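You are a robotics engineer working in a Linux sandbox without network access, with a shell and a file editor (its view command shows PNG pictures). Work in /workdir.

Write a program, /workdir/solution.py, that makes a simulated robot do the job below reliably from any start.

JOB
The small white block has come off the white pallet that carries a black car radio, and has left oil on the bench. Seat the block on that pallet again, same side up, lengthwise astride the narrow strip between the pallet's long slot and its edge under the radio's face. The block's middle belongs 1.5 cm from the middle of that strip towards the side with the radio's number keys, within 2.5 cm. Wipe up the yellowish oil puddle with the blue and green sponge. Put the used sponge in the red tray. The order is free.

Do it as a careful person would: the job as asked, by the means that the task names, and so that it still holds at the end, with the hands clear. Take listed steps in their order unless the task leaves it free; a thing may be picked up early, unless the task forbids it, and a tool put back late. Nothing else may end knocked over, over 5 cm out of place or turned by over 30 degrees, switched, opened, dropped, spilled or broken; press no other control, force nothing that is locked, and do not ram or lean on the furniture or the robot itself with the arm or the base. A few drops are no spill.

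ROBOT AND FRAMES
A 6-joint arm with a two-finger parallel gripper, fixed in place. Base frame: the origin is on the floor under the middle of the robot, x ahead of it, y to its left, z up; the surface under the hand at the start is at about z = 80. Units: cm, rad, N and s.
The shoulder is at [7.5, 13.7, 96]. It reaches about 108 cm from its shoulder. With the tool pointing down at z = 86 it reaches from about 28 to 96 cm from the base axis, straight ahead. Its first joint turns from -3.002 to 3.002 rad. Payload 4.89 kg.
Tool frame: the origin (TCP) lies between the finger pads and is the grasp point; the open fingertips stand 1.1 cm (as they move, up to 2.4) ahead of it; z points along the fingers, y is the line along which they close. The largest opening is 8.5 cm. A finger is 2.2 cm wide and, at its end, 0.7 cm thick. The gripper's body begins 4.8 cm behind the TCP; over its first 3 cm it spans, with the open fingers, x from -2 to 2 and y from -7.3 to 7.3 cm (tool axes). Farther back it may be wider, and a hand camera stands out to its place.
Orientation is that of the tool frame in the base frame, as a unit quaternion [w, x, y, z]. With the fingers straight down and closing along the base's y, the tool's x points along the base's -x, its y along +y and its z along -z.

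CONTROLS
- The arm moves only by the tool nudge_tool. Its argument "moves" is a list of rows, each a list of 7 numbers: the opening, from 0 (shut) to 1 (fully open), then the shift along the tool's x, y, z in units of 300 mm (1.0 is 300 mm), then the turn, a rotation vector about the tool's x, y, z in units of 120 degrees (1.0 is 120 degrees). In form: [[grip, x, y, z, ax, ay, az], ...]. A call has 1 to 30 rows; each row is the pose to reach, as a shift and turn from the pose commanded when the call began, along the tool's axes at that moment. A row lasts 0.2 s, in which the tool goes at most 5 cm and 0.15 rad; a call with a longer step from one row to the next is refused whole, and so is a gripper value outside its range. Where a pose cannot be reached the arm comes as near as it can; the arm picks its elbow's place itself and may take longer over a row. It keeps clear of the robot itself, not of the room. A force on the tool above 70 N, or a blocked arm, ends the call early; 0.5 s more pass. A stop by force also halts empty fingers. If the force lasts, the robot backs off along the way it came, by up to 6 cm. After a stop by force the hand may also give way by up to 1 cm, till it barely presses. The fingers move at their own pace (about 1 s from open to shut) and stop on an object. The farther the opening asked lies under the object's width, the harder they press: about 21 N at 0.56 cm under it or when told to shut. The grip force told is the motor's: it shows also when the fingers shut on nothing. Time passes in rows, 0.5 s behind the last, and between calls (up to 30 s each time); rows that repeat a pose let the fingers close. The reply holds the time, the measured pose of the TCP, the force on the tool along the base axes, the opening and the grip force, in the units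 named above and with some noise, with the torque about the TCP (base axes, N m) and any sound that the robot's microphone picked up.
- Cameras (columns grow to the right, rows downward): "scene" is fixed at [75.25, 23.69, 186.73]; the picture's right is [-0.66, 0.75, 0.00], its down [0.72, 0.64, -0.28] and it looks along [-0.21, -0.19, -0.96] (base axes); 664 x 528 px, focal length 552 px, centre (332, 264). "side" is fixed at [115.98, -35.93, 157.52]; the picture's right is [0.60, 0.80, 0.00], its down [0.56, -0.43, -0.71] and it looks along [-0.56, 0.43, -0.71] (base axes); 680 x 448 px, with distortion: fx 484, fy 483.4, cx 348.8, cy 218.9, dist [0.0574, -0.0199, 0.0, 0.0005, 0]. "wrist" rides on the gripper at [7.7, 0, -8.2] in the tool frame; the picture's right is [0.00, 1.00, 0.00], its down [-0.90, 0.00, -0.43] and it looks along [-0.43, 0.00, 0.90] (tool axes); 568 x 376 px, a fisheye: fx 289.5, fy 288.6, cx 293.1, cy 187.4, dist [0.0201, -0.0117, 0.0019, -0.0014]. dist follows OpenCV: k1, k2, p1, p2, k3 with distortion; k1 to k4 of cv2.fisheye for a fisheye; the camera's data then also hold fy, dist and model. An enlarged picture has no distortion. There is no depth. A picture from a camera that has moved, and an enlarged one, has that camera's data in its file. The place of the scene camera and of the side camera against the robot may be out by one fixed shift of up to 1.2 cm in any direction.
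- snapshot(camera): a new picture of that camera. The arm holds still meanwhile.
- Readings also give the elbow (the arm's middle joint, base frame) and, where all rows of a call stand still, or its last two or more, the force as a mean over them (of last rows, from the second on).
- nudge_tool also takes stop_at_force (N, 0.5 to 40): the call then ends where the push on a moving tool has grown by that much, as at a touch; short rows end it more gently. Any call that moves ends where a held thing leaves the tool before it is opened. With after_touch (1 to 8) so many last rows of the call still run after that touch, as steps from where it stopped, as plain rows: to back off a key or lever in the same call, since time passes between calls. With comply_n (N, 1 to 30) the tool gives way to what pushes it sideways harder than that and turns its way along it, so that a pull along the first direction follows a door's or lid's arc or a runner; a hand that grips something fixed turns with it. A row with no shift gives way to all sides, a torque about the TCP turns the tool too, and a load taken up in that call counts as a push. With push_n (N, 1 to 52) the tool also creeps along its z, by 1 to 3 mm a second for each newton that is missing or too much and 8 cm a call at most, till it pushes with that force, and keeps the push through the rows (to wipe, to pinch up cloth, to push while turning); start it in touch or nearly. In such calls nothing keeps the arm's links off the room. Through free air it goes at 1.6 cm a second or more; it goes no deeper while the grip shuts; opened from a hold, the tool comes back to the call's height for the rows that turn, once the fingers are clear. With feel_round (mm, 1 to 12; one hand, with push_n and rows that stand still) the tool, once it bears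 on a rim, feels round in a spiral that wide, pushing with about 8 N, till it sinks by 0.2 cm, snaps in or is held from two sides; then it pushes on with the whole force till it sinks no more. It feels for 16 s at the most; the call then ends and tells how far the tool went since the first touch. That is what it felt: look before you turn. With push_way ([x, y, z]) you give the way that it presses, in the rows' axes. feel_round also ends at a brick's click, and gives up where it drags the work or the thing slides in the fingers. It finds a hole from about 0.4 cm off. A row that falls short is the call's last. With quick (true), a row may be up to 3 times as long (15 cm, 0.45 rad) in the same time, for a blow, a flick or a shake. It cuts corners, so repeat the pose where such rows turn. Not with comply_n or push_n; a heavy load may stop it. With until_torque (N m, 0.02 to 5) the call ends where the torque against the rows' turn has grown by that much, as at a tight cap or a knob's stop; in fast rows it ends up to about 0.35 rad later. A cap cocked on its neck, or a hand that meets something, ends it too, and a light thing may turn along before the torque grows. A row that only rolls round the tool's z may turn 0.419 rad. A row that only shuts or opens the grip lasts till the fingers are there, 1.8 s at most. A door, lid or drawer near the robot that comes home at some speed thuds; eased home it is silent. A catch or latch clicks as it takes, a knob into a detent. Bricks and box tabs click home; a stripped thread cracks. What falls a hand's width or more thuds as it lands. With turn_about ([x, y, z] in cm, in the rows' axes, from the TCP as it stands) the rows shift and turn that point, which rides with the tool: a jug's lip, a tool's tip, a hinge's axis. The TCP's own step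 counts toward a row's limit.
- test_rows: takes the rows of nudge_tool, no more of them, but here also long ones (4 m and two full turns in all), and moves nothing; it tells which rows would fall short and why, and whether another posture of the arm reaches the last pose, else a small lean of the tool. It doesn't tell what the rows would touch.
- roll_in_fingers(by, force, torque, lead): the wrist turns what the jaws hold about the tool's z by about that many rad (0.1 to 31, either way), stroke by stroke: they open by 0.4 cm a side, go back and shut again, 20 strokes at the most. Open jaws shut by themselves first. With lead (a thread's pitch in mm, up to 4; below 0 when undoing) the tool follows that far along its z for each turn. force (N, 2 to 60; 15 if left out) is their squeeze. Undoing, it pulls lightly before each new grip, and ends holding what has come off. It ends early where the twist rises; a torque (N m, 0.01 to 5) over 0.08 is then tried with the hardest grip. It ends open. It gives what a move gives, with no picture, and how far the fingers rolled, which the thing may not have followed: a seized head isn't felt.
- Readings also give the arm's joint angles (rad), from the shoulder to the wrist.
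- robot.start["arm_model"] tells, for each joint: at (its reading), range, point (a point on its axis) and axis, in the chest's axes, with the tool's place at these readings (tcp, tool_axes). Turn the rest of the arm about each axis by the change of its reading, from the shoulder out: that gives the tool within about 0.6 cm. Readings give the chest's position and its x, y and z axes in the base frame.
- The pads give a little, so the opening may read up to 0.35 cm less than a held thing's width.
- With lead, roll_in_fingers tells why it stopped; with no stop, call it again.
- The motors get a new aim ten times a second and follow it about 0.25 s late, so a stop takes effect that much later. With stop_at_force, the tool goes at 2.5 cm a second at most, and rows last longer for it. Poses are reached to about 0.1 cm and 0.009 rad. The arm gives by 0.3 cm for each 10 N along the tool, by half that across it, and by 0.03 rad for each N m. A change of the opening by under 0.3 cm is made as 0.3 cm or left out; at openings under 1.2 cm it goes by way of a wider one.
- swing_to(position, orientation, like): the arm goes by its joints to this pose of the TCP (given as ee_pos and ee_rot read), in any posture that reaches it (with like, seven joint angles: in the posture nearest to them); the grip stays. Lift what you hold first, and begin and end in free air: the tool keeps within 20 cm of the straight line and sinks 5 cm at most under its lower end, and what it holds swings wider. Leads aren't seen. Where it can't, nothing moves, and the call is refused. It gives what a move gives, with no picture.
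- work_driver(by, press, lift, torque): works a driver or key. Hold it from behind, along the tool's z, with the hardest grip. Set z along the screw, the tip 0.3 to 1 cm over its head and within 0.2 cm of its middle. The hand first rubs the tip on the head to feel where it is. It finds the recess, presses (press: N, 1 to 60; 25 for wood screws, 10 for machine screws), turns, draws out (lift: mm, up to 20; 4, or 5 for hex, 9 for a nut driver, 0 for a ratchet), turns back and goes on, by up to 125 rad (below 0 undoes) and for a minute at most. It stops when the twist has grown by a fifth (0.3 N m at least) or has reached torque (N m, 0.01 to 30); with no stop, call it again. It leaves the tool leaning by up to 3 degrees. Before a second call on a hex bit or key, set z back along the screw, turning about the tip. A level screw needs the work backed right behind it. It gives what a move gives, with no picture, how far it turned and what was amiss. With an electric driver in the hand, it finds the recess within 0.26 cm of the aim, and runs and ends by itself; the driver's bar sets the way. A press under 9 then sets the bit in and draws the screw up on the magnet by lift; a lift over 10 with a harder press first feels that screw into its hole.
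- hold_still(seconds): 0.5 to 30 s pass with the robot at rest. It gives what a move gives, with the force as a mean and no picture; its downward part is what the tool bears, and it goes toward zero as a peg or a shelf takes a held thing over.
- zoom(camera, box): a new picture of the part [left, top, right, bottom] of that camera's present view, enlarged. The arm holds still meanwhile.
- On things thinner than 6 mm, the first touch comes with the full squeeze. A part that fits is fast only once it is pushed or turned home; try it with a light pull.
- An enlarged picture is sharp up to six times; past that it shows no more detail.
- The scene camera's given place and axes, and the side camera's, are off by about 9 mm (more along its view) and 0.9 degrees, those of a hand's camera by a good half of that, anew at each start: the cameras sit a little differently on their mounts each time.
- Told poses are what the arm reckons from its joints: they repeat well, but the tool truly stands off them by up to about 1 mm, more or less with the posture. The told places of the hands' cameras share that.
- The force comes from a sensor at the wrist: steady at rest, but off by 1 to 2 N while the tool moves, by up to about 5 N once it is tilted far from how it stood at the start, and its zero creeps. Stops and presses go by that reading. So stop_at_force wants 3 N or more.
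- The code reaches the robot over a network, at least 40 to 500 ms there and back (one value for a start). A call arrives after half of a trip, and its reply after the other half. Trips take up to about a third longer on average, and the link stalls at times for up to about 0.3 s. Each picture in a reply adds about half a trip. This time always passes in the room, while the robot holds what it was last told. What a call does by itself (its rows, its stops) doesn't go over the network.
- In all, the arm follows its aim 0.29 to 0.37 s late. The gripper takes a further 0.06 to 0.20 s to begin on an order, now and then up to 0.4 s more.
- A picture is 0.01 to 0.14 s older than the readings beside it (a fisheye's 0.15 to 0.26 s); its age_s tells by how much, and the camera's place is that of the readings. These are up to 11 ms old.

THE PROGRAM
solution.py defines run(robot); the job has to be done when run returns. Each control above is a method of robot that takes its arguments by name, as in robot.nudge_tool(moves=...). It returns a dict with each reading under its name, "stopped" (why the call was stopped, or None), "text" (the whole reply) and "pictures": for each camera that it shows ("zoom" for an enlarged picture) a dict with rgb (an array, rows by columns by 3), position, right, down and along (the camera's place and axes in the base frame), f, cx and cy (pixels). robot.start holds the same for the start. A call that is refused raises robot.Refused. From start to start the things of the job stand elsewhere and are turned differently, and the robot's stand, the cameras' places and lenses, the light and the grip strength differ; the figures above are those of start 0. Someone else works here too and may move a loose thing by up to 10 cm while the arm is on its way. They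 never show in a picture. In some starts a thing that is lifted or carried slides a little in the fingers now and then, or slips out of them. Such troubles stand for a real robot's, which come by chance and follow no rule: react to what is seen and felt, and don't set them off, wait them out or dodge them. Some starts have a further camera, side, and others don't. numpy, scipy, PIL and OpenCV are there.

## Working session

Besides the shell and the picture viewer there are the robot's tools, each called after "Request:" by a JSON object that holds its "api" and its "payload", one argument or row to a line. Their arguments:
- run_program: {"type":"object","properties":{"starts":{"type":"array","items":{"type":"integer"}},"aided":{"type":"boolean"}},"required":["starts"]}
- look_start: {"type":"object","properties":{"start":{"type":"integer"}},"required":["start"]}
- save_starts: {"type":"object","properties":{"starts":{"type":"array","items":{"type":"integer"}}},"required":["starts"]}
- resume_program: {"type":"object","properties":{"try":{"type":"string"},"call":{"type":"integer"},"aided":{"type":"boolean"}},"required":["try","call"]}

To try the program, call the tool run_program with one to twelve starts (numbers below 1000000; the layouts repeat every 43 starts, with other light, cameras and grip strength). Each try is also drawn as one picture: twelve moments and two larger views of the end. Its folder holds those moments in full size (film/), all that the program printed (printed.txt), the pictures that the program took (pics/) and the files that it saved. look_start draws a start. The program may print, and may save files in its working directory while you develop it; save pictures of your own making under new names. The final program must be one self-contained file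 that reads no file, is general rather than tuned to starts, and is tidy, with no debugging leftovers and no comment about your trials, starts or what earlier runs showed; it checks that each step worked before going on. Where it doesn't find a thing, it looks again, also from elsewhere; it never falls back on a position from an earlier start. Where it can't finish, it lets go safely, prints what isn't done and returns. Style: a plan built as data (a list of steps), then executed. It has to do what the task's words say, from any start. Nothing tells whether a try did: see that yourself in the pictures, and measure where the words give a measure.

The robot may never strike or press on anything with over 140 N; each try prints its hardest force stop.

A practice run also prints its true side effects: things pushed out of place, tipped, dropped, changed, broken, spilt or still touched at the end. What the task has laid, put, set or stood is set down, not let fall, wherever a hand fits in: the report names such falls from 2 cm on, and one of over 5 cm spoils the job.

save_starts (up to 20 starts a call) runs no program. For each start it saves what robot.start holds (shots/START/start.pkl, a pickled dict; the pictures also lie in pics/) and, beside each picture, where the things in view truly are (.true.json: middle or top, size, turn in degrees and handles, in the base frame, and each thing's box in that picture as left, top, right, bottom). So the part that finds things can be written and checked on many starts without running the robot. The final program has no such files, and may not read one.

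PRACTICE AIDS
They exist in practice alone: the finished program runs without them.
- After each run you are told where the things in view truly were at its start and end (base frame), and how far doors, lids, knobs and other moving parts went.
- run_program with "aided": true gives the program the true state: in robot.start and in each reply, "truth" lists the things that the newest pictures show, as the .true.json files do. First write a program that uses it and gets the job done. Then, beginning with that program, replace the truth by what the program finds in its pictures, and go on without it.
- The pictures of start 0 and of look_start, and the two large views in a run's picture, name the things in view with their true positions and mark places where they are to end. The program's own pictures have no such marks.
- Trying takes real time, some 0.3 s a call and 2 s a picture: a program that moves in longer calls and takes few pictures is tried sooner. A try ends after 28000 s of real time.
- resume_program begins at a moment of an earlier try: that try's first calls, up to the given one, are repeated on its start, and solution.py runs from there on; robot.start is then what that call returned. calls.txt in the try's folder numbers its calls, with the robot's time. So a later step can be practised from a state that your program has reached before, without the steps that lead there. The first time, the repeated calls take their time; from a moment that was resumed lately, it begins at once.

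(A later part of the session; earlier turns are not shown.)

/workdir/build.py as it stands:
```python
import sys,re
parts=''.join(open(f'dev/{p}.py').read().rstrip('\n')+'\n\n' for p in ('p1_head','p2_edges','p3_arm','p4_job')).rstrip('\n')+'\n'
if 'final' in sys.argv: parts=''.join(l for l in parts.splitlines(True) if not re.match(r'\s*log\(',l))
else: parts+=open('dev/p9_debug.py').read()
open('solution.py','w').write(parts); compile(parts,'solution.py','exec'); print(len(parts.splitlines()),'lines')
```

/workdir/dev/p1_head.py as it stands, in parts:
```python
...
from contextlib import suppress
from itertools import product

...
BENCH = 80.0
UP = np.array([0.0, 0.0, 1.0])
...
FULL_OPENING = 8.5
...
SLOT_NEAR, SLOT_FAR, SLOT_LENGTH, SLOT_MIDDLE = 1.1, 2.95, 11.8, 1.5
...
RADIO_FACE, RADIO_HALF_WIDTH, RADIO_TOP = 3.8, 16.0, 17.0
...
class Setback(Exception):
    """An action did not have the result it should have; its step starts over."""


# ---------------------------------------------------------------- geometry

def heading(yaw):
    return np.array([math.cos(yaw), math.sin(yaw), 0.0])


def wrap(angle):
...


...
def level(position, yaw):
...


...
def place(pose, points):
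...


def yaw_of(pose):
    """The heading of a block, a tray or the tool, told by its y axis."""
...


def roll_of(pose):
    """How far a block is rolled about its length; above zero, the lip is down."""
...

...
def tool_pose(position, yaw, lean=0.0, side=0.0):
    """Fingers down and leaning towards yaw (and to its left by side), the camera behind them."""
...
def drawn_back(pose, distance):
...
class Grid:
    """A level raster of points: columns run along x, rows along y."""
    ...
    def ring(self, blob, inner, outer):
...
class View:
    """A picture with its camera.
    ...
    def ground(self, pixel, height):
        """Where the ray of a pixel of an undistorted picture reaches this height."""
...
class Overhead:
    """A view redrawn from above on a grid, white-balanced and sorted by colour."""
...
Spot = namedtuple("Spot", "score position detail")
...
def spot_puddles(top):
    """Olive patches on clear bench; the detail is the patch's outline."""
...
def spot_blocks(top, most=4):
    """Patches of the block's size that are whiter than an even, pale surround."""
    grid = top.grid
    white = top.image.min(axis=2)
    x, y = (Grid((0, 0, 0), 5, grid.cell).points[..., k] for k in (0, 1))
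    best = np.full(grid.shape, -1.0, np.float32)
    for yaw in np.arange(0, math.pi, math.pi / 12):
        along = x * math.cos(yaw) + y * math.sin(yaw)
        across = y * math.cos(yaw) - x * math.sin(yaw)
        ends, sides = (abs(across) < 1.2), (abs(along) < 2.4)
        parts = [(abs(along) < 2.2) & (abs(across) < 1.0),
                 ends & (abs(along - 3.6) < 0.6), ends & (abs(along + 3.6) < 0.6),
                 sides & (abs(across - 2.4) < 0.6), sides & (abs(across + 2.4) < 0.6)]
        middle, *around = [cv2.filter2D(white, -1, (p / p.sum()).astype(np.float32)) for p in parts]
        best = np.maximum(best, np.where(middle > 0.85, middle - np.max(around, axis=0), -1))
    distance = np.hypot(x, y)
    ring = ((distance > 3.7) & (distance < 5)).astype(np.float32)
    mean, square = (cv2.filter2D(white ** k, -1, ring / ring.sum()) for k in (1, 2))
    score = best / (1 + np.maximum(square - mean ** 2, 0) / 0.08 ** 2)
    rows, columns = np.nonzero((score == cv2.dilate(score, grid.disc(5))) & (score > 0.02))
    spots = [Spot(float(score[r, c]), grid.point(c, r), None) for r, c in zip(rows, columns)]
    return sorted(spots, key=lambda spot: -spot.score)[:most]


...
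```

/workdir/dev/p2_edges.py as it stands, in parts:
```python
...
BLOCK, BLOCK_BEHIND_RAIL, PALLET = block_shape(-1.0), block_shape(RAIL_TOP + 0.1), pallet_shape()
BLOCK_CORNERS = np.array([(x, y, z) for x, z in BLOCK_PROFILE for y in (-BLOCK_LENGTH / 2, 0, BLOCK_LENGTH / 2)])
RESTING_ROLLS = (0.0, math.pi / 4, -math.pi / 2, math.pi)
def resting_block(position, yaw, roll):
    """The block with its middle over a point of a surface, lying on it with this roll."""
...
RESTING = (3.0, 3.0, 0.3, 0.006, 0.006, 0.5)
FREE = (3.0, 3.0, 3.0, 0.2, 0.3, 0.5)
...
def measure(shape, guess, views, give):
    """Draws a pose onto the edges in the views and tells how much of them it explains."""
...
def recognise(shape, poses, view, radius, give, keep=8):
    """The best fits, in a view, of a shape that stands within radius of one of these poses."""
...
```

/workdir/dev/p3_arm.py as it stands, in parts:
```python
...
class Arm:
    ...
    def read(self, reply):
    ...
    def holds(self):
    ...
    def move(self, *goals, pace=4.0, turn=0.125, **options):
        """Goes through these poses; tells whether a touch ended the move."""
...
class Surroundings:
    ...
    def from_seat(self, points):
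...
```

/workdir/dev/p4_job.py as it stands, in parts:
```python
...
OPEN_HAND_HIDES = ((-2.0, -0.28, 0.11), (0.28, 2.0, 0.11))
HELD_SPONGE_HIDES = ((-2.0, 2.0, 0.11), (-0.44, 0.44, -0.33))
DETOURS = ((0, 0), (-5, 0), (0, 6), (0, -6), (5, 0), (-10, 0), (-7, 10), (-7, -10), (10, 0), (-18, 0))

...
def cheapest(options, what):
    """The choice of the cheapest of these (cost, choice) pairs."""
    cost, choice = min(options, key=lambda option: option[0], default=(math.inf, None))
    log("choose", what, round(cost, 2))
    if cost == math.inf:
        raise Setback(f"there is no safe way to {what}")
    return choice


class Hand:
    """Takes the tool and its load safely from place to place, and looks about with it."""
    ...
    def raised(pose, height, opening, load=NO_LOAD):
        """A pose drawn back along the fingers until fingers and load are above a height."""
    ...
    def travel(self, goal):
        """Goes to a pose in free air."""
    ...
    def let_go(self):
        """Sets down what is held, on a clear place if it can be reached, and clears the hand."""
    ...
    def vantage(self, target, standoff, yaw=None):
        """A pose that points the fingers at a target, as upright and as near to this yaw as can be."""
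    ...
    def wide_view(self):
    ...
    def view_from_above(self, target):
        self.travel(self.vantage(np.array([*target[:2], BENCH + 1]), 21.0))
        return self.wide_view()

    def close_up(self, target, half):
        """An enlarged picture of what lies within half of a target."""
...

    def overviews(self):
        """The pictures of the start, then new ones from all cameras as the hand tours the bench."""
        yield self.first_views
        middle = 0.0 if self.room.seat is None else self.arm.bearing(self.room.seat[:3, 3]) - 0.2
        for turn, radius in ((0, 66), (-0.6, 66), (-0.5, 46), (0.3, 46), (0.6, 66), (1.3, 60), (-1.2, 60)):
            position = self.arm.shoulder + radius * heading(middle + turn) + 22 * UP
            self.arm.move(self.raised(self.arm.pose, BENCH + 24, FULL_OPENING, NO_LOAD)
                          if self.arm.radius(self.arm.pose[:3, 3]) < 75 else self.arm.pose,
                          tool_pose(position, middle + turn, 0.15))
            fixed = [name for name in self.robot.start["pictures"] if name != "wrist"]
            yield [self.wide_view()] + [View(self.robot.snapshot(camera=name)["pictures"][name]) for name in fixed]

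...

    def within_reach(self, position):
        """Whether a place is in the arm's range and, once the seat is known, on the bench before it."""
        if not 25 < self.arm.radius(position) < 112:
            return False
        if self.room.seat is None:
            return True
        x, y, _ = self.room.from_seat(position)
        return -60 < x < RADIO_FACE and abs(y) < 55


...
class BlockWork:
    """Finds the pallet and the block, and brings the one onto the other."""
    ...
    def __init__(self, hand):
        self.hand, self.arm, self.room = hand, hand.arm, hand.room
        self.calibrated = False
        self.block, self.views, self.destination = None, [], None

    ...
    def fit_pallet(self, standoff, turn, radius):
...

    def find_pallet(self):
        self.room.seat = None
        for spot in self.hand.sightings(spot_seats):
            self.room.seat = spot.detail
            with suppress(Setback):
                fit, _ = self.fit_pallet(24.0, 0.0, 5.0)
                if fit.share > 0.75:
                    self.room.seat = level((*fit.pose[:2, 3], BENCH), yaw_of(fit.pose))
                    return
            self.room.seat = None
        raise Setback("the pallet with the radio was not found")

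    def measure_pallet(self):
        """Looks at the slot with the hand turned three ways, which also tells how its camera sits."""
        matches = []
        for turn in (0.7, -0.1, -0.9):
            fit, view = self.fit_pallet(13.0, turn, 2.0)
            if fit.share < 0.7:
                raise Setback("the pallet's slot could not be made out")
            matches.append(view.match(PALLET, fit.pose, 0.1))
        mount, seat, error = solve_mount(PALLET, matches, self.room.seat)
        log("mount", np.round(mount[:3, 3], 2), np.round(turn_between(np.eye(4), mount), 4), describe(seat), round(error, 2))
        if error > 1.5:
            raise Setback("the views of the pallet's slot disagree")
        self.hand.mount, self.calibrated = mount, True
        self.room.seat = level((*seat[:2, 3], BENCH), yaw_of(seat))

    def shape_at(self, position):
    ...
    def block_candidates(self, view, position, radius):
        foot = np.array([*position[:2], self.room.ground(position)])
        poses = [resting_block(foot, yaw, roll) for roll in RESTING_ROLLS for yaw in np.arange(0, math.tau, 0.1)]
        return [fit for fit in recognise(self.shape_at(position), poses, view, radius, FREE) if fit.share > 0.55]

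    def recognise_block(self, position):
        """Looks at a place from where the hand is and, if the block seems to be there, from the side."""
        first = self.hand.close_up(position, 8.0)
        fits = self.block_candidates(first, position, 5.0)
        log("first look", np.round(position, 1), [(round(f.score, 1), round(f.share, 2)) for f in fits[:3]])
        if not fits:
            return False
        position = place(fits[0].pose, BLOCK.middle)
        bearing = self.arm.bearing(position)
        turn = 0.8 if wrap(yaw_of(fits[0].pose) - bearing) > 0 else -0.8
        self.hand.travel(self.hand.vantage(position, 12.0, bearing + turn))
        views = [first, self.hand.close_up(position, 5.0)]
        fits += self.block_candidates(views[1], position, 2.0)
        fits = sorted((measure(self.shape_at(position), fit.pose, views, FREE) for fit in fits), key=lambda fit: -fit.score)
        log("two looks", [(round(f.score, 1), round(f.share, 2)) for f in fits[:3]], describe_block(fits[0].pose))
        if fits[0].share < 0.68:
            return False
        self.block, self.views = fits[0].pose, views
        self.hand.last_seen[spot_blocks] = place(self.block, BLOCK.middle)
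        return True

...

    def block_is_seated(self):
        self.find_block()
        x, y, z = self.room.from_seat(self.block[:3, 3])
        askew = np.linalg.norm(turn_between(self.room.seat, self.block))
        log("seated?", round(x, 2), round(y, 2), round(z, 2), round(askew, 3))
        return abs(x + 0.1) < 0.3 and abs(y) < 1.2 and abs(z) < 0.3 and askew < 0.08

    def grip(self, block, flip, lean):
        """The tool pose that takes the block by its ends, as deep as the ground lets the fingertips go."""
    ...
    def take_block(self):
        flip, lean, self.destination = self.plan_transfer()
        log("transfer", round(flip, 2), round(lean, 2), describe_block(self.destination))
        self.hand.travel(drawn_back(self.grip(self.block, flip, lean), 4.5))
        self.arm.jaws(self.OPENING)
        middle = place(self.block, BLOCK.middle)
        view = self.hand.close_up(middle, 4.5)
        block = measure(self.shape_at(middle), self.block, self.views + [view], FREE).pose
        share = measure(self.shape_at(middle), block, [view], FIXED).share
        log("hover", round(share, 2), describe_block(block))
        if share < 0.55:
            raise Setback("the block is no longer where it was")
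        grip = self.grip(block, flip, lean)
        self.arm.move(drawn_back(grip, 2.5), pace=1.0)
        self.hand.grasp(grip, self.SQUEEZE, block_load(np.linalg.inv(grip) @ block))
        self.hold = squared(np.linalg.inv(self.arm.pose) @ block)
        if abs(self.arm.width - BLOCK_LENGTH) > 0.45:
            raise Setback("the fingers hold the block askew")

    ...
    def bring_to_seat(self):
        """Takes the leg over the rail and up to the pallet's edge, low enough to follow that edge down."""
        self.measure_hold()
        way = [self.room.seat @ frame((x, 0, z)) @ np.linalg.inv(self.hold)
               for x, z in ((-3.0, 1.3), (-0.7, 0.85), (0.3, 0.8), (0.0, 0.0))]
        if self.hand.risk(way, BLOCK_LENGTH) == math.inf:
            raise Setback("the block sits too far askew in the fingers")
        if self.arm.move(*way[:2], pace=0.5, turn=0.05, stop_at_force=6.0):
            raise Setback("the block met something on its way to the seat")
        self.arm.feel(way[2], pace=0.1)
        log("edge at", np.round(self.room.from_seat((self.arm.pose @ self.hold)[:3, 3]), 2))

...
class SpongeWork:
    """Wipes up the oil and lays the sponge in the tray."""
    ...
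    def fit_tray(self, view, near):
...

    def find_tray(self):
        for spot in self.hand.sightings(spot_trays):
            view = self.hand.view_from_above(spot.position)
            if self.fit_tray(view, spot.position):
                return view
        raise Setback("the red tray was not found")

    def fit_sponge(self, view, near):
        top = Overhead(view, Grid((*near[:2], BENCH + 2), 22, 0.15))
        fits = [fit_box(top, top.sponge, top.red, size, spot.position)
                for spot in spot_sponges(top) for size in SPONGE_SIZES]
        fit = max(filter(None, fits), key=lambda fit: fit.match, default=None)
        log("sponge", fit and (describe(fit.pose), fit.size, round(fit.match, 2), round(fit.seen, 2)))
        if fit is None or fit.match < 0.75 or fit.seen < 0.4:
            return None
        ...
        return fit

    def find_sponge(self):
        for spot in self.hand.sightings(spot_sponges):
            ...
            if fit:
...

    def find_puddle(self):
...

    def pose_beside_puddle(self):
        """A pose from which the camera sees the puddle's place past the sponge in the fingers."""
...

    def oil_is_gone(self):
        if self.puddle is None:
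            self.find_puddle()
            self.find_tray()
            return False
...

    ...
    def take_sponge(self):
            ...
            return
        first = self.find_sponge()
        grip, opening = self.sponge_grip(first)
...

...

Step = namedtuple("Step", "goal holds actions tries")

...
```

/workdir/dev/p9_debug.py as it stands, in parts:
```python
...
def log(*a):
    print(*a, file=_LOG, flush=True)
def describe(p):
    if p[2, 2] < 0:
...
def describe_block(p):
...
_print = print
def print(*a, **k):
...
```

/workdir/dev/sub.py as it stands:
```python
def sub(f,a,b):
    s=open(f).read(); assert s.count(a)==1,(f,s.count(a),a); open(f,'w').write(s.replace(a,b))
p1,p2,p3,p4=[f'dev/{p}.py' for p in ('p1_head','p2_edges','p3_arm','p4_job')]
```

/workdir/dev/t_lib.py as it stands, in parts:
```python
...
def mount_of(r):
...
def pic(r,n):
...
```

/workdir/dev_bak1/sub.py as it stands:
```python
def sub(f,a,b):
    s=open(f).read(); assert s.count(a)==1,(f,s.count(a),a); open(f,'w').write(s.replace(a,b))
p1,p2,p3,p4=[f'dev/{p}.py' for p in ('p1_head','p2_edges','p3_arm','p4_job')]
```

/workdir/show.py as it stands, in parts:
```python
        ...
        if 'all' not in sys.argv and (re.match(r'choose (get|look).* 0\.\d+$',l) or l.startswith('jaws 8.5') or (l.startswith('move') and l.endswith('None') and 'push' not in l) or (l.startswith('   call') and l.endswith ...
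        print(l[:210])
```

```bash
cd /workdir && python3 - <<'E'
exec(open('dev/sub.py').read())
sub(p1,'''    ring = ((distance > 3.7) & (distance < 5)).astype(np.float32)
    mean, square = (cv2.filter2D(white ** k, -1, ring / ring.sum()) for k in (1, 2))
    score = best / (1 + np.maximum(square - mean ** 2, 0) / 0.08 ** 2)
''','''    ring = ((distance > 3.7) & (distance < 5)).astype(np.float32)
    seen, total, squares = (cv2.filter2D(top.seen * white ** k, -1, ring / ring.sum()) for k in (0, 1, 2))
    seen = np.maximum(seen, 0.5)
    score = best / (1 + np.maximum(squares / seen - (total / seen) ** 2, 0) / 0.08 ** 2)
''')
sub(p1,'''    """An action did not have the result it should have; its step starts over."""
''','''    """An action did not have the result it should have; its step starts over."""


class NoWay(Setback):
    """A move was not begun, because it could not be made safely."""
''')
sub(p4,'''        raise Setback(f"there is no safe way to {what}")''','''        raise NoWay(f"there is no safe way to {what}")''')
sub(p4,'''        self.travel(self.vantage(np.array([*target[:2], BENCH + 1]), 21.0))
''','''        aim = np.array([*target[:2], BENCH + 1]) - 2.5 * heading(self.arm.bearing(target))
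        self.travel(self.vantage(aim, 22.0))
''')
a=open(p4).read()
i=a.index('    def overviews(self):'); j=a.index('    def within_reach(')
a=a[:i]+'''    def tour(self):
        """New pictures from all cameras, one set for each stop of the hand's tour over the bench."""
        middle = 0.0 if self.room.seat is None else self.arm.bearing(self.room.seat[:3, 3]) - 0.2
        fixed = [name for name in self.robot.start["pictures"] if name != "wrist"]
        for turn, radius in TOUR:
            stop = tool_pose(self.arm.shoulder + radius * heading(middle + turn) + 18 * UP, middle + turn, 0.1)
            if self.room.seat is None:
                self.arm.move(self.raised(self.arm.pose, BENCH + 24, FULL_OPENING), stop)
            else:
                self.travel(stop)
            yield [self.wide_view()] + [View(self.robot.snapshot(camera=name)["pictures"][name]) for name in fixed]

    def sightings(self, spotter):
        """Places where a thing may be: where it was seen last, then what the cameras suggest."""
        if spotter in self.last_seen:
            yield Spot(1.0, self.last_seen[spotter], None)
        for views in chain([] if spotter in self.last_seen else [self.first_views], self.tour()):
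            spots = [spot for view in views for spot in spotter(Overhead(view, WHOLE_BENCH))
                     if self.within_reach(spot.position)]
            tried = []
            for spot in sorted(spots, key=lambda spot: -spot.score):
                if len(tried) < 3 and all(np.linalg.norm(spot.position - other) > 8 for other in tried):
                    tried.append(spot.position)
                    log("sighting", spotter.__name__, round(spot.score, 2), np.round(spot.position, 1))
                    yield spot

    def search(self, spotter, examine, name):
        """Examines one sighting after the other; gives the first thing that is confirmed."""
        for spot in self.sightings(spotter):
            with suppress(NoWay):
                found = examine(spot)
                if found is not None:
                    return found
        raise Setback(f"the {name} was not found")

'''+a[j:]
open(p4,'w').write(a)
sub(p4,'''DETOURS = (''','''WHOLE_BENCH = Grid((20, 0, BENCH + 1), 105, 0.25)
TOUR = ((-0.6, 46), (0, 66), (-0.6, 66), (0.3, 46), (0.6, 66), (1.3, 60), (-1.2, 60))
DETOURS = (''')
sub(p1,'from itertools import product','from itertools import chain, product')
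a=open(p4).read()
i=a.index('    def recognise_block(self'); j=a.index('    def block_is_seated(')
a=a[:i]+'''    def fit_block(self, poses, views):
        """The best fit to these views; one that lies flat on the bench is preferred to a tilted one."""
        shape = self.shape_at(place(poses[0], BLOCK.middle))
        free = max((measure(shape, pose, views, FREE) for pose in poses), key=lambda fit: fit.score)
        roll = min(RESTING_ROLLS, key=lambda roll: abs(wrap(roll - roll_of(free.pose))))
        flat = resting_block((*place(free.pose, BLOCK.middle)[:2], BENCH), yaw_of(free.pose), roll)
        flat = measure(shape, flat, views, RESTING)
        log("fits", round(free.score, 1), round(free.share, 2), describe_block(free.pose), "flat", round(flat.score, 1), round(flat.share, 2))
        return flat if flat.score > 0.75 * free.score else free

    def is_supported(self, block):
        corners = place(block, BLOCK_CORNERS)
        return (corners[:, 2].min() > BENCH - 0.6 and (corners[:, 2] - self.room.ground(corners)).min() < 0.7
                and self.room.from_seat(corners)[:, 0].max() < RADIO_FACE + 1)

    def recognise_block(self, position):
        """Looks at a place from where the hand is and, if the block seems to be there, from the side."""
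        first = self.hand.close_up(position, 8.0)
        fits = self.block_candidates(first, position, 5.0)
        log("first look", np.round(position, 1), [(round(f.score, 1), round(f.share, 2)) for f in fits[:2]])
        if not fits:
            return None
        position = place(fits[0].pose, BLOCK.middle)
        bearing = self.arm.bearing(position)
        turn = 0.8 if wrap(yaw_of(fits[0].pose) - bearing) > 0 else -0.8
        self.hand.travel(self.hand.vantage(position, 12.0, bearing + turn))
        views = [first, self.hand.close_up(position, 5.0)]
        fits += self.block_candidates(views[1], position, 2.0)
        fit = self.fit_block([fit.pose for fit in fits], views)
        log("two looks", [(round(fit.score, 1), round(fit.share, 2))], describe_block(fit.pose))
        return (fit.pose, views) if fit.share > 0.72 and fit.score > 5 and self.is_supported(fit.pose) else None

    def examine_block(self, spot):
        """Looks for the block at a spot, then at the white patches that show round it."""
        view = self.hand.view_from_above(spot.position)
        lookout = self.arm.pose
        others = spot_blocks(Overhead(view, Grid((*spot.position[:2], BENCH + 1.5), 22, 0.2)))
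        log("others", [(round(other.score, 2), np.round(other.position[:2])) for other in others])
        others = [other for other in others if other.score > 0.04 and self.hand.within_reach(other.position)]
        for candidate in [spot] + others[:2]:
            with suppress(NoWay):
                if not np.allclose(self.arm.pose, lookout, atol=0.1):
                    self.hand.travel(lookout)
                found = self.recognise_block(candidate.position)
                if found:
                    return found
        return None

    def find_block(self):
        self.block, self.views = self.hand.search(spot_blocks, self.examine_block, "block")
        self.hand.last_seen[spot_blocks] = place(self.block, BLOCK.middle)

'''+a[j:]
open(p4,'w').write(a)
sub(p4,'''        return [fit for fit in recognise(self.shape_at(position), poses, view, radius, FREE) if fit.share > 0.55]''',
'''        fits = recognise(self.shape_at(position), poses, view, radius, FREE)
        return [fit for fit in fits if fit.share > 0.6 and fit.score > 3]''')
sub(p4,'''        block = measure(self.shape_at(middle), self.block, self.views + [view], FREE).pose
''','''        block = self.fit_block([self.block], self.views + [view]).pose
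''')
sub(p4,'''        grip = self.grip(block, flip, lean)
        self.arm.move(drawn_back(grip, 2.5)''','''        grip = self.grip(block, flip, lean + wrap(roll_of(self.block) - roll_of(block)) * math.cos(flip))
        self.arm.move(drawn_back(grip, 2.5)''')
sub(p4,"(-0.7, 0.85), (0.3, 0.8), (0.0, 0.0))]","(-0.7, 0.85), (0.45, 0.8), (0.0, 0.0))]")
sub(p4,"return -60 < x < RADIO_FACE and abs(y) < 55","return -60 < x < SLOT_FAR and abs(y) < 55")
sub(p4,"self.block, self.views, self.destination = None, [], None","self.block = self.views = self.destination = self.hold = None")
# use search everywhere
a=open(p4).read()
i=a.index('    def find_pallet(self'); j=a.index('    def measure_pallet(')
a=a[:i]+'''    def examine_seat(self, spot):
        self.room.seat, seat = spot.detail, None
        try:
            fit, _ = self.fit_pallet(24.0, 0.0, 5.0)
            if fit.share > 0.75:
                seat = level((*fit.pose[:2, 3], BENCH), yaw_of(fit.pose))
        finally:
            self.room.seat = seat
        return seat

    def find_pallet(self):
        self.room.seat = None
        self.hand.search(spot_seats, self.examine_seat, "pallet with the radio")

'''+a[j:]
i=a.index('    def find_tray(self'); j=a.index('    def fit_sponge(')
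a=a[:i]+'''    def examine_tray(self, spot):
        view = self.hand.view_from_above(spot.position)
        return view if self.fit_tray(view, spot.position) else None

    def find_tray(self):
        return self.hand.search(spot_trays, self.examine_tray, "red tray")

'''+a[j:]
i=a.index('    def find_sponge(self'); j=a.index('    def pose_beside_puddle(')
a=a[:i]+'''    def examine_sponge(self, spot):
        return self.fit_sponge(self.hand.view_from_above(spot.position), spot.position)

    def examine_puddle(self, spot):
        top = Overhead(self.hand.view_from_above(spot.position), Grid((*spot.position[:2], BENCH), 18, 0.15))
        puddles = [puddle for puddle in spot_puddles(top) if puddle.score > 0.15]
        log("puddles", [(round(p.score, 2), np.round(p.position, 1), np.round(np.ptp(p.detail, axis=0), 1)) for p in puddles])
        return max(puddles, key=lambda puddle: puddle.score).detail if puddles else None

'''+a[j:]
open(p4,'w').write(a)
sub(p4,"            self.find_puddle()\n","            self.puddle = self.oil = self.hand.search(spot_puddles, self.examine_puddle, \"oil puddle\")\n")
sub(p4,"first = self.find_sponge()","first = self.hand.search(spot_sponges, self.examine_sponge, \"sponge\")")
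E
python3 build.py; cat dev/t_spot.py | head -30; cat > dev/t_x.py <<'E'
exec(open('dev/t_lib.py').read())
for r,ns in (('8.0',(5,9,12,23,28)),('8.1',(5,9)),(7,(5,9,14,24))):
  for n in ns:
    c,T=pic(r,n)
    if 'model' not in c: continue
    v=View(c,mount_of(r),OPEN_HAND_HIDES); b=T['small white edge block']['centre']
    print(r,n,b,[(round(s.score,2),np.round(s.position[:2]).tolist()) for s in spot_blocks(Overhead(v,Grid((*b[:2],81.5),22,.2)))])
E
python3 dev/t_x.py
```

```text
1529 lines
import sys,pickle,json,time,glob
exec(open('dev/p1_head.py').read())
G=Grid((45,0,81.),100,.25) 
G=Grid((20,0,81.),105,.25)
for i in (list(range(20))+list(range(43,63)) if len(sys.argv)<2 else map(int,sys.argv[1:])):
    d=pickle.load(open(f'shots/{i}/start.pkl','rb')); T={}
    for f in glob.glob(f'shots/{i}/pics/*.true.json'):
        for t in json.load(open(f))['things']: T[t['name']]=t
    tr={'tray':T['reject tray']['centre'],'sp':T['sponge']['centre'],'seat':T['pallet front edge']['top'],'blk':T['small white edge block']['centre']}
    for cam in ('scene','side'):
        t0=time.time(); top=Overhead(View(d['pictures'][cam]),G); out=[]
        for k,fn in dict(tray=spot_trays,sp=spot_sponges,seat=spot_seats,blk=spot_blocks,oil=spot_puddles).items():
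            s=sorted(fn(top),key=lambda s:-s.score)
            if k=='oil': out.append('oil '+' '.join('%.2f(%.0f,%.0f)'%(q.score,*q.position[:2]) for q in s[:3]))
            else: out.append(k+' '+' '.join('%.2f/%.0f'%(q.score,np.hypot(*(q.position[:2]-tr[k][:2]))) for q in s[:2])+(' y%.0f'%wrap(yaw_of(s[0].detail)-math.radians(T['pallet front edge']['yaw']+90)).__mul__(57.3) if k=='seat' and s else ''))
        print(i,cam[:2],'|'.join(out))
print(time.time()-t0)
8.0 5 [84.9, 0.9, 80.9] [(0.2, [85.0, 1.0]), (0.1, [100.0, 11.0]), (0.03, [86.0, 23.0]), (0.02, [107.0, -8.0])]
8.0 9 [74.9, 1.1, 80.9] [(0.24, [74.0, 1.0]), (0.05, [94.0, -11.0]), (0.03, [86.0, 23.0])]
8.0 12 [74.9, 1.1, 80.9] [(0.26, [74.0, 1.0]), (0.05, [94.0, -11.0]), (0.03, [86.0, 23.0])]
8.0 23 [74.9, 1.1, 80.9] [(0.02, [97.0, 14.0]), (0.02, [97.0, -13.0]), (0.02, [94.0, -11.0]), (0.02, [93.0, 5.0])]
8.0 28 [74.9, 1.1, 80.9] [(0.02, [97.0, 14.0]), (0.02, [94.0, -11.0]), (0.02, [92.0, 6.0])]
8.1 5 [95.4, 1.5, 80.9] [(0.17, [95.0, 2.0]), (0.04, [93.0, 24.0]), (0.04, [108.0, 11.0]), (0.04, [104.0, -18.0])]
8.1 9 [89.1, 4.8, 80.9] [(0.2, [89.0, 5.0]), (0.04, [106.0, 10.0]), (0.03, [104.0, -17.0]), (0.03, [80.0, -17.0])]
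7 5 [95.4, 1.5, 80.9] [(0.17, [95.0, 2.0]), (0.04, [93.0, 24.0]), (0.04, [108.0, 11.0]), (0.03, [104.0, -18.0])]
7 9 [79.6, 1.3, 80.9] [(0.13, [79.0, 2.0])]
7 14 [97.9, 16.5, 81.1] [(0.03, [82.0, 26.0]), (0.03, [87.0, 9.0]), (0.02, [107.0, 12.0]), (0.02, [90.0, 28.0])]
7 24 [97.9, 16.5, 80.9] [(0.04, [87.0, 8.0]), (0.03, [82.0, 27.0]), (0.02, [107.0, 12.0]), (0.02, [98.0, 16.0])]
```

```bash
cd /workdir && python3 - <<'E'
exec(open('dev/sub.py').read())
sub(p4,'''            else:
                self.travel(stop)
            yield''','''            else:
                with suppress(NoWay):
                    self.travel(stop)
            yield''')
a=open(p4).read()
i=a.index('Step = namedtuple(')
a=a[:i]+'''Step = namedtuple("Step", "goal holds actions tries vital", defaults=(False,))


def make_plan(hand):
    """Each step has a check, and actions that are repeated until that check holds."""
    block, sponge = BlockWork(hand), SpongeWork(hand)
    seat_block = [block.take_block, block.carry_block, block.set_block_down]
    return [
        Step("the pallet is found and measured", block.pallet_is_measured,
             [block.find_pallet, block.measure_pallet], tries=3, vital=True),
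        Step("the block is seated on the pallet", block.block_is_seated, seat_block, tries=12),
        Step("the oil is wiped up", sponge.oil_is_gone, [sponge.take_sponge, sponge.wipe], tries=7),
        Step("the sponge lies in the red tray", sponge.sponge_is_in_tray,
             [sponge.take_sponge, sponge.carry_to_tray, sponge.lay_sponge_down], tries=6),
        Step("the block is in its seat at the end", block.block_is_seated, seat_block, tries=3),
    ]


def carry_out(step, hand):
    """Tells whether the step's goal holds. After any setback the hand lets go before it tries again."""
    for tries_left in range(step.tries, -1, -1):
        try:
            if step.holds():
                return True
            for action in step.actions if tries_left else ():
                action()
        except Exception as setback:
            print(f"setback: {setback}")
            log(trace(setback))
            with suppress(Setback, hand.robot.Refused):
                hand.let_go()
    return False


def run(robot):
    hand = Hand(robot)
    plan, done = make_plan(hand), []
    for step in plan:
        if carry_out(step, hand):
            done.append(step)
        elif step.vital:
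            break
    with suppress(Setback, robot.Refused):
        hand.let_go()
    for step in plan:
        print(f"{'done' if step in done else 'NOT done'}: {step.goal}")
'''
open(p4,'w').write(a)
s=open('dev/p9_debug.py').read()
s=s.replace("def describe(p):",'''def trace(e):
    import traceback
    if isinstance(e, Setback): return ""
    _print("EXCEPTION", repr(e))
    return traceback.format_exc()
def describe(p):''')
open('dev/p9_debug.py','w').write(s)
s=open('show.py').read()
s=s.replace("        print(l[:210])","        if l.strip() and ('all' in sys.argv or not l.startswith(('fits','others','pallet','choose look'))): print(l[:190])")
open('show.py','w').write(s)
E
python3 build.py
```

```text
1543 lines
```

Request:
{"api": "run_program", "payload": {
  "starts": [3,4,5,6],
  "aided": true
}}

```text
start 3: the program ran to its end; ended at 887 s after 497 calls; force stops 0; side effects: sponge on the floor; sponge was dropped, not set down; sponge was let fall 101 cm into its place; picture: runs/009_start3/film.png
truly, at the start (base frame, cm): small white edge block middle [76.2, -1.1, 80.9], turned 57.0 degrees; pallet front edge top [94.3, 20.3, 80.0], turned -45.0 degrees; sponge middle [72.3, 11.0, 81.6]; reject tray middle [95.0, -38.1, 82.7], turned -36.0 degrees; scan button middle [50.4, 32.3, 82.6], slid to -0.0 (shut 0.0, open 0.2); yellow code scanner middle [51.3, 31.5, 81.3], turned -45.0 degrees; blue print button middle [18.0, 36.3, 87.7], slid to -0.0 (shut 0.0, open 0.2); label printer plug middle [40.5, 49.7, 86.2], turned -45.0 degrees; printer lid middle [21.2, 43.8, 88.2], turned to -0.0 degrees (shut 0.0, open 110.0)
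truly, at the end (base frame, cm): small white edge block middle [94.5, 20.2, 80.9], turned -45.0 degrees; pallet front edge top [94.3, 20.3, 80.0], turned -45.0 degrees; sponge middle [38.1, -27.7, 1.6]; reject tray middle [94.8, -38.0, 82.7], turned -36.0 degrees; radio upper right soft key middle [101.1, 20.3, 90.2], slid to -0.0 (shut 0.0, open 0.1); radio lower right soft key middle [100.9, 20.1, 88.1], slid to -0.0 (shut 0.0, open 0.1); radio number one key middle [102.8, 19.2, 92.1], slid to -0.0 (shut 0.0, open 0.1); radio tone key middle [98.0, 22.2, 84.4], slid to -0.0 (shut 0.0, open 0.1); radio seek key middle [96.1, 24.0, 84.4], slid to -0.0 (shut 0.0, open 0.1); radio upper left soft key middle [92.4, 29.0, 90.2], slid to -0.0 (shut 0.0, open 0.1); radio number two key middle [104.0, 18.2, 92.1], slid to -0.0 (shut 0.0, open 0.1); radio number five key middle [103.9, 18.1, 90.8], slid to -0.0 (shut 0.0, open 0.1); radio eject key middle [104.2, 18.4, 93.6], slid to -0.0 (shut 0.0, open 0.1); radio back key middle [94.3, 25.9, 84.4], slid to -0.0 (shut 0.0, open 0.1); radio lower left soft key middle [92.2, 28.8, 88.1], slid to -0.0 (shut 0.0, open 0.1); radio number eight key middle [103.7, 18.0, 89.5], slid to -0.0 (shut 0.0, open 0.1)
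truly, parts that move: scan button slides from 0 (shut) to 2 (open) mm: -0 at the start, -0 to -0 on the way, -0 at the end; blue print button slides from 0 (shut) to 2 (open) mm: -0 at the start, -0 to -0 on the way, -0 at the end; printer lid turns from 0 (shut) to 110 (open) degrees: -0 at the start, -0 to -0 on the way, -0 at the end; radio power key slides from 0 (shut) to 1 (open) mm: -0 at the start, -0 to -0 on the way, -0 at the end; radio am key slides from 0 (shut) to 1 (open) mm: -0 at the start, -0 to -0 on the way, -0 at the end; radio upper left soft key slides from 0 (shut) to 1 (open) mm: -0 at the start, -0 to -0 on the way, -0 at the end; radio fm key slides from 0 (shut) to 1 (open) mm: -0 at the start, -0 to -0 on the way, -0 at the end; radio disc key slides from 0 (shut) to 1 (open) mm: -0 at the start, -0 to -0 on the way, -0 at the end
setback: the thing slipped out of the fingers
setback: the thing slipped out of the fingers
setback: the sponge was not found
setback: the sponge was not found
setback: the sponge was not found
setback: the sponge was not found
setback: the sponge was not found
done: the pallet is found and measured
done: the block is seated on the pallet
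done: the oil is wiped up
NOT done: the sponge lies in the red tray
done: the block is in its seat at the end

start 4: the program ran to its end; ended at 200 s after 125 calls; force stops 0; side effects: none; picture: runs/009_start4/film.png
truly, at the start (base frame, cm): small white edge block middle [87.5, 5.5, 80.9], turned 154.0 degrees; pallet front edge top [94.3, 13.3, 80.0], turned -45.0 degrees; sponge middle [45.3, -5.0, 81.6]; reject tray middle [79.1, -28.7, 82.7], turned -25.0 degrees
truly, at the end (base frame, cm): small white edge block middle [94.6, 13.1, 80.9], turned -45.0 degrees; pallet front edge top [94.3, 13.3, 80.0], turned -45.0 degrees; sponge middle [78.9, -28.8, 82.0]; reject tray middle [79.1, -28.7, 82.7], turned -25.0 degrees; radio upper right soft key middle [101.1, 13.3, 90.2], slid to -0.0 (shut 0.0, open 0.1); radio lower right soft key middle [100.9, 13.1, 88.1], slid to -0.0 (shut 0.0, open 0.1); radio upper left soft key middle [92.4, 22.0, 90.2], slid to -0.0 (shut 0.0, open 0.1); radio seek key middle [96.1, 17.0, 84.4], slid to -0.0 (shut 0.0, open 0.1); radio number one key middle [102.8, 12.2, 92.1], slid to -0.0 (shut 0.0, open 0.1); radio number four key middle [102.7, 12.0, 90.8], slid to -0.0 (shut 0.0, open 0.1); radio tone key middle [98.0, 15.2, 84.4], slid to -0.0 (shut 0.0, open 0.1); radio number seven key middle [102.6, 11.9, 89.5], slid to -0.0 (shut 0.0, open 0.1); radio lower left soft key middle [92.2, 21.8, 88.1], slid to -0.0 (shut 0.0, open 0.1); radio back key middle [94.3, 18.8, 84.4], slid to -0.0 (shut 0.0, open 0.1); radio star key middle [102.5, 11.8, 88.2], slid to -0.0 (shut 0.0, open 0.1); radio number two key middle [104.0, 11.2, 92.1], slid to -0.0 (shut 0.0, open 0.1)
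truly, parts that move: radio power key slides from 0 (shut) to 1 (open) mm: -0 at the start, -0 to -0 on the way, -0 at the end; radio am key slides from 0 (shut) to 1 (open) mm: -0 at the start, -0 to -0 on the way, -0 at the end; radio upper left soft key slides from 0 (shut) to 1 (open) mm: -0 at the start, -0 to -0 on the way, -0 at the end; radio eject key slides from 0 (shut) to 1 (open) mm: -0 at the start, -0 to -0 on the way, -0 at the end; radio number one key slides from 0 (shut) to 1 (open) mm: -0 at the start, -0 to -0 on the way, -0 at the end; radio fm key slides from 0 (shut) to 1 (open) mm: -0 at the start, -0 to -0 on the way, -0 at the end; radio disc key slides from 0 (shut) to 1 (open) mm: -0 at the start, -0 to -0 on the way, -0 at the end; radio upper right soft key slides from 0 (shut) to 1 (open) mm: -0 at the start, -0 to -0 on the way, -0 at the end
done: the pallet is found and measured
done: the block is seated on the pallet
done: the oil is wiped up
done: the sponge lies in the red tray
done: the block is in its seat at the end

start 5: the program ran to its end; ended at 185 s after 120 calls; force stops 0; side effects: none; picture: runs/009_start5/film.png
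truly, at the start (base frame, cm): small white edge block middle [51.4, -59.0, 80.9], turned -103.0 degrees; pallet front edge top [71.0, -52.3, 80.0], turned -90.0 degrees; sponge middle [29.1, -27.2, 81.6]; reject tray middle [25.3, -77.7, 82.7], turned 39.0 degrees
truly, at the end (base frame, cm): small white edge block middle [71.1, -52.5, 80.9], turned -90.0 degrees; pallet front edge top [71.0, -52.3, 80.0], turned -90.0 degrees; sponge middle [25.4, -77.5, 82.0]; reject tray middle [25.3, -77.7, 82.7], turned 39.0 degrees; radio upper right soft key middle [75.9, -57.2, 90.2], slid to -0.0 (shut 0.0, open 0.1); radio upper left soft key middle [75.9, -44.9, 90.2], slid to -0.0 (shut 0.0, open 0.1); radio lower right soft key middle [75.6, -57.2, 88.1], slid to -0.0 (shut 0.0, open 0.1); radio lower left soft key middle [75.6, -44.9, 88.1], slid to -0.0 (shut 0.0, open 0.1); radio seek key middle [74.9, -51.0, 84.4], slid to -0.0 (shut 0.0, open 0.1); radio tone key middle [75.0, -53.6, 84.4], slid to -0.0 (shut 0.0, open 0.1); radio number one key middle [76.3, -59.2, 92.1], slid to -0.0 (shut 0.0, open 0.1); radio number four key middle [76.1, -59.2, 90.8], slid to -0.0 (shut 0.0, open 0.1); radio back key middle [75.0, -48.4, 84.4], slid to -0.0 (shut 0.0, open 0.1); radio number seven key middle [75.9, -59.2, 89.5], slid to -0.0 (shut 0.0, open 0.1); radio star key middle [75.7, -59.2, 88.2], slid to -0.0 (shut 0.0, open 0.1); radio am key middle [76.3, -42.3, 92.0], slid to -0.0 (shut 0.0, open 0.1)
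truly, parts that move: radio eject key slides from 0 (shut) to 1 (open) mm: -0 at the start, -0 to -0 on the way, -0 at the end; radio number one key slides from 0 (shut) to 1 (open) mm: -0 at the start, -0 to -0 on the way, -0 at the end; radio number two key slides from 0 (shut) to 1 (open) mm: -0 at the start, -0 to -0 on the way, -0 at the end; radio upper right soft key slides from 0 (shut) to 1 (open) mm: -0 at the start, -0 to -0 on the way, -0 at the end; radio number four key slides from 0 (shut) to 1 (open) mm: -0 at the start, -0 to -0 on the way, -0 at the end; radio number three key slides from 0 (shut) to 1 (open) mm: -0 at the start, -0 to -0 on the way, -0 at the end; radio number five key slides from 0 (shut) to 1 (open) mm: -0 at the start, -0 to -0 on the way, -0 at the end; radio number seven key slides from 0 (shut) to 1 (open) mm: -0 at the start, -0 to -0 on the way, -0 at the end
setback: the block is no longer where it was
done: the pallet is found and measured
done: the block is seated on the pallet
done: the oil is wiped up
done: the sponge lies in the red tray
done: the block is in its seat at the end

start 6: the program ran to its end; ended at 313 s after 175 calls; force stops 0; side effects: screw tipped; sponge was dropped, not set down; sponge was let fall 13 cm into its place; picture: runs/009_start6/film.png
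truly, at the start (base frame, cm): small white edge block middle [92.1, -2.9, 80.9], turned -90.0 degrees; pallet front edge top [94.3, 13.2, 80.0], turned -45.0 degrees; sponge middle [75.8, 5.2, 81.6]; reject tray middle [87.0, -40.0, 82.7], turned 77.0 degrees; scan button middle [50.4, 25.2, 82.6], slid to -0.0 (shut 0.0, open 0.2); yellow code scanner middle [51.3, 24.4, 81.3], turned -45.0 degrees; label printer plug middle [40.5, 42.6, 86.2], turned -45.0 degrees; printer lid middle [21.2, 36.7, 88.2], turned to -0.0 degrees (shut 0.0, open 110.0); label printer cord middle [34.1, 40.7, 80.8]; blue print button middle [18.0, 29.3, 87.7], slid to -0.0 (shut 0.0, open 0.2); label printer middle [18.8, 34.4, 83.9], turned -45.0 degrees
truly, at the end (base frame, cm): small white edge block middle [94.4, 13.2, 80.9], turned -45.0 degrees; pallet front edge top [94.3, 13.2, 80.0], turned -45.0 degrees; sponge middle [107.0, -12.4, 82.8]; reject tray middle [87.0, -40.0, 82.7], turned 77.0 degrees; radio upper right soft key middle [101.1, 13.3, 90.2], slid to -0.0 (shut 0.0, open 0.1); radio upper left soft key middle [92.4, 21.9, 90.2], slid to -0.0 (shut 0.0, open 0.1); radio lower right soft key middle [100.9, 13.0, 88.1], slid to -0.0 (shut 0.0, open 0.1); radio seek key middle [96.1, 16.9, 84.4], slid to -0.0 (shut 0.0, open 0.1); radio lower left soft key middle [92.2, 21.7, 88.1], slid to -0.0 (shut 0.0, open 0.1); radio tone key middle [98.0, 15.1, 84.4], slid to -0.0 (shut 0.0, open 0.1); radio number one key middle [102.8, 12.1, 92.1], slid to -0.0 (shut 0.0, open 0.1); radio number four key middle [102.7, 12.0, 90.8], slid to -0.0 (shut 0.0, open 0.1); radio back key middle [94.3, 18.8, 84.4], slid to -0.0 (shut 0.0, open 0.1); radio number seven key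 middle [102.6, 11.9, 89.5], slid to -0.0 (shut 0.0, open 0.1); radio star key middle [102.5, 11.7, 88.2], slid to -0.0 (shut 0.0, open 0.1); radio am key middle [91.0, 24.0, 92.0], slid to -0.0 (shut 0.0, open 0.1)
truly, parts that move: scan button slides from 0 (shut) to 2 (open) mm: -0 at the start, -0 to -0 on the way, -0 at the end; printer lid turns from 0 (shut) to 110 (open) degrees: -0 at the start, -0 to -0 on the way, -0 at the end; blue print button slides from 0 (shut) to 2 (open) mm: -0 at the start, -0 to -0 on the way, -0 at the end; radio power key slides from 0 (shut) to 1 (open) mm: -0 at the start, -0 to -0 on the way, -0 at the end; radio am key slides from 0 (shut) to 1 (open) mm: -0 at the start, -0 to -0 on the way, -0 at the end; radio upper left soft key slides from 0 (shut) to 1 (open) mm: -0 at the start, -0 to -0 on the way, -0 at the end; radio fm key slides from 0 (shut) to 1 (open) mm: -0 at the start, -0 to -0 on the way, -0 at the end; radio disc key slides from 0 (shut) to 1 (open) mm: -0 at the start, -0 to -0 on the way, -0 at the end
setback: the block is no longer where it was
setback: the tray is no longer where it was
setback: there is no safe way to take the sponge
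setback: there is no safe way to take the sponge
setback: there is no safe way to take the sponge
setback: there is no safe way to take the sponge
setback: there is no safe way to take the sponge
done: the pallet is found and measured
done: the block is seated on the pallet
done: the oil is wiped up
NOT done: the sponge lies in the red tray
done: the block is in its seat at the end
```

```bash
cd /workdir && python3 show.py 9.3 all | awk '/puddles/{f=1} f' | grep -v "^choose get\|^choose look" | cut -c1-175 | head -75
```

```text
sighting spot_puddles 0.83 [65.  -5.8 81. ]
move 12 [ 62.46  -5.63 102.85] yaw -0.10 lean 0.01 side 0.00 8.51 0.1 {} None
PIC 21 call 99 snapshot  [(B[94.5, 20.2, 80.9], -45.0, 0), (S[72.3, 11.0, 81.6]), (T[95.0, -38.1, 82.7], -36.0, 0)]
puddles [(0.64, array([63.8, -4.1, 80. ]), array([6.9, 5.6]))]
sighting spot_trays 1.0 [ 93.5 -37.9  81. ]
move 11 [ 88.2  -35.57 102.81] yaw -0.41 lean 0.15 side -0.00 8.51 0.0 {} None
PIC 22 call 102 snapshot  [(B[94.5, 20.2, 80.9], -45.0, 0), (S[72.3, 11.0, 81.6]), (T[95.0, -38.1, 82.7], -36.0, 0)]
tray ('[ 95.02 -38.04  80.  ] yaw 53.9', 0.96, 0.96)
sighting spot_sponges 1.0 [70.9 11.7 81. ]
move 15 [ 68.5   11.26 102.93] yaw 0.18 lean -0.00 side -0.00 8.51 0.1 {} None
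PIC 23 call 105 snapshot  [(B[94.5, 20.2, 80.9], -45.0, 0), (S[72.3, 11.0, 81.6]), (T[95.0, -38.1, 82.7], -36.0, 0)]
sponge ('[72.56 11.03 80.  ] yaw 75.6', (9.0, 6.0, 3.2), 0.9, 0.92)
choose take the sponge 0.12
move 10 [72.62 11.   91.16] yaw 1.32 lean -0.00 side 0.00 8.51 0.0 {} None
PIC 24 call 108 snapshot  [(B[94.5, 20.2, 80.9], -45.0, 0), (S[72.3, 11.0, 81.6]), (T[95.0, -38.1, 82.7], -36.0, 0)]
sponge ('[72.43 11.11 80.  ] yaw 75.6', (9.0, 6.0, 3.2), 0.94, 0.98)
choose take the sponge 0.12
move 1 [72.39 11.12 91.04] yaw 1.33 lean 0.01 side -0.00 8.51 0.1 {} None
move 2 [72.43 11.13 86.58] yaw 1.32 lean -0.01 side -0.00 8.51 0.1 {} None
   call 111 t 192.1 F [0.0, 0.0, 0.4] []
move 7 [72.42 11.11 83.1 ] yaw 1.32 lean -0.00 side 0.00 8.51 0.1 {g: 4.0} None
jaws 4.5 4.66 6.8
move 2 [72.45 11.11 85.14] yaw 1.32 lean 0.00 side 0.00 4.62 5.3 {} None
choose wipe 0.19
move 8 [70.18 -7.92 85.11] yaw 1.05 lean 0.00 side 0.01 4.62 5.2 {} None
   call 116 t 201.8 F [-0.4, 0.0, 1.7] []
move 6 [70.22 -7.95 83.56] yaw 1.05 lean 0.00 side 0.01 4.62 6.5 {g: 4.0} stopped in row 6: TOUCH
   call 117 t 205.7 F [2.7, -0.9, 5.2] []
move 15 [57.89 -0.84 83.15] yaw 1.05 lean -0.00 side -0.01 4.66 6.6 {'push_n': 6.0} None
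   call 118 t 206.8 F [2.5, -1.0, 5.2] []
move 1 [57.81 -0.79 83.16] yaw 1.05 lean -0.00 side -0.00 4.66 6.7 {'push_n': 6.0} None
   call 119 t 210.7 F [-3.1, 2.0, 6.1] []
move 15 [69.96 -7.76 83.01] yaw 1.04 lean -0.00 side 0.01 4.66 7.1 {'push_n': 6.0} None
   call 120 t 211.9 F [-2.8, 2.7, 6.1] []
move 1 [70.13 -7.99 82.99] yaw 1.05 lean 0.00 side -0.00 4.66 6.5 {'push_n': 6.0} None
   call 121 t 215.8 F [2.8, -1.5, 5.6] []
move 15 [58.02 -0.87 83.05] yaw 1.05 lean -0.00 side -0.01 4.66 6.4 {'push_n': 6.0} None
move 3 [57.72 -0.84 84.85] yaw 1.04 lean 0.00 side 0.01 4.62 4.7 {} None
move 5 [55.39  6.01 85.59] yaw 1.04 lean 0.00 side 0.00 4.59 5.4 {} None
PIC 25 call 125 snapshot  [(B[94.5, 20.2, 80.9], -45.0, 0), (S[55.3, 5.8, 83.4]), (T[95.0, -38.1, 82.7], -36.0, 0)]
oil left 0.0 seen 1.0
move 18 [ 82.41 -23.86  85.59] yaw 1.05 lean 0.00 side 0.00 4.62 5.2 {} None
choose reach into the tray -0.03
move 18 [ 94.56 -37.8   91.99] yaw -0.63 lean 0.31 side 0.07 4.59 5.1 {} None
PIC 26 call 129 snapshot  [(B[94.5, 20.2, 80.9], -45.0, 0), (S[95.1, -38.0, 90.0]), (T[95.0, -38.1, 82.7], -36.0, 0)]
tray ('[ 95.17 -38.08  80.  ] yaw 53.9', 0.95, 0.2)
   call 130 t 237.1 F [0.0, 0.3, 2.6] []
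move 16 [ 94.62 -37.81  84.31] yaw -0.63 lean 0.31 side 0.07 4.62 5.5 {g: 4.0} None
sponge down at -0.52
jaws 6.6 6.62 0.0
move 8 [ 94.63 -37.81  91.47] yaw -0.63 lean 0.32 side 0.07 6.62 0.1 {} None
move 2 [ 94.64 -37.81  91.46] yaw -0.63 lean 0.31 side 0.07 6.62 0.1 {} None
jaws 8.5 8.51 0.1
move 4 [ 86.8  -34.58 102.02] yaw -0.40 lean 0.30 side 0.00 8.51 0.0 {} None
PIC 27 call 139 snapshot  [(B[94.5, 20.2, 80.9], -45.0, 0), (S[87.9, -33.4, 98.8]), (T[94.8, -38.0, 82.7], -36.0, 0)]
tray ('[ 95.17 -38.14  80.  ] yaw 53.9', 0.8, 0.17)
move 12 [ 44.6  -24.97 113.96] yaw -0.57 lean 0.11 side 0.00 8.51 0.0 {} None
PIC 28 call 142 snapshot  [(B[94.5, 20.2, 80.9], -45.0, 0), (S[38.1, -27.7, 1.6]), (T[94.8, -38.0, 82.7], -36.0, 0)]
PIC 29 call 143 snapshot {'camera': 'scene'} [(B[94.5, 20.2, 80.9], -45.0, 0), (S[38.1, -27.7, 1.6]), (T[94.8, -38.0, 82.7], -36.0, 0)]
PIC 30 call 144 snapshot {'camera': 'side'} [(B[94.5, 20.2, 80.9], -45.0, 0), (S[38.1, -27.7, 1.6]), (T[94.8, -38.0, 82.7], -36.0, 0)]
sighting spot_trays 1.0 [ 98.  -41.7  81. ]
move 14 [ 89.79 -37.98 101.91] yaw -0.43 lean 0.30 side 0.00 8.51 0.1 {} None
PIC 31 call 147 snapshot  [(B[94.5, 20.2, 80.9], -45.0, 0), (S[38.1, -27.7, 1.6]), (T[94.8, -38.0, 82.7], -36.0, 0)]
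tray ('[ 94.78 -37.84  80.  ] yaw 53.9', 0.96, 0.96)
sponge in tray 0.0 0.0
move 2 [ 86.75 -34.46 101.96] yaw -0.41 lean 0.30 side 0.00 8.51 0.1 {} None
PIC 32 call 150 snapshot  [(B[94.5, 20.2, 80.9], -45.0, 0), (S[38.1, -27.7, 1.6]), (T[94.8, -38.0, 82.7], -36.0, 0)]
sponge None
move 12 [ 44.62 -25.05 114.05] yaw -0.57 lean 0.11 side -0.00 8.51 0.0 {} None
PIC 33 call 153 snapshot  [(B[94.5, 20.2, 80.9], -45.0, 0), (S[38.1, -27.7, 1.6]), (T[94.8, -38.0, 82.7], -36.0, 0)]
PIC 34 call 154 snapshot {'camera': 'scene'} [(B[94.5, 20.2, 80.9], -45.0, 0), (S[38.1, -27.7, 1.6]), (T[94.8, -38.0, 82.7], -36.0, 0)]
PIC 35 call 155 snapshot {'camera': 'side'} [(B[94.5, 20.2, 80.9], -45.0, 0), (S[38.1, -27.7, 1.6]), (T[94.8, -38.0, 82.7], -36.0, 0)]
sighting spot_sponges 0.39 [113.7 -14.9  81. ]
move 17 [101.76 -13.46 100.8 ] yaw -0.14 lean 0.44 side 0.00 8.51 0.1 {} None
PIC 36 call 158 snapshot  [(B[94.5, 20.2, 80.9], -45.0, 0), (S[38.1, -27.7, 1.6]), (T[94.8, -38.0, 82.7], -36.0, 0)]
```

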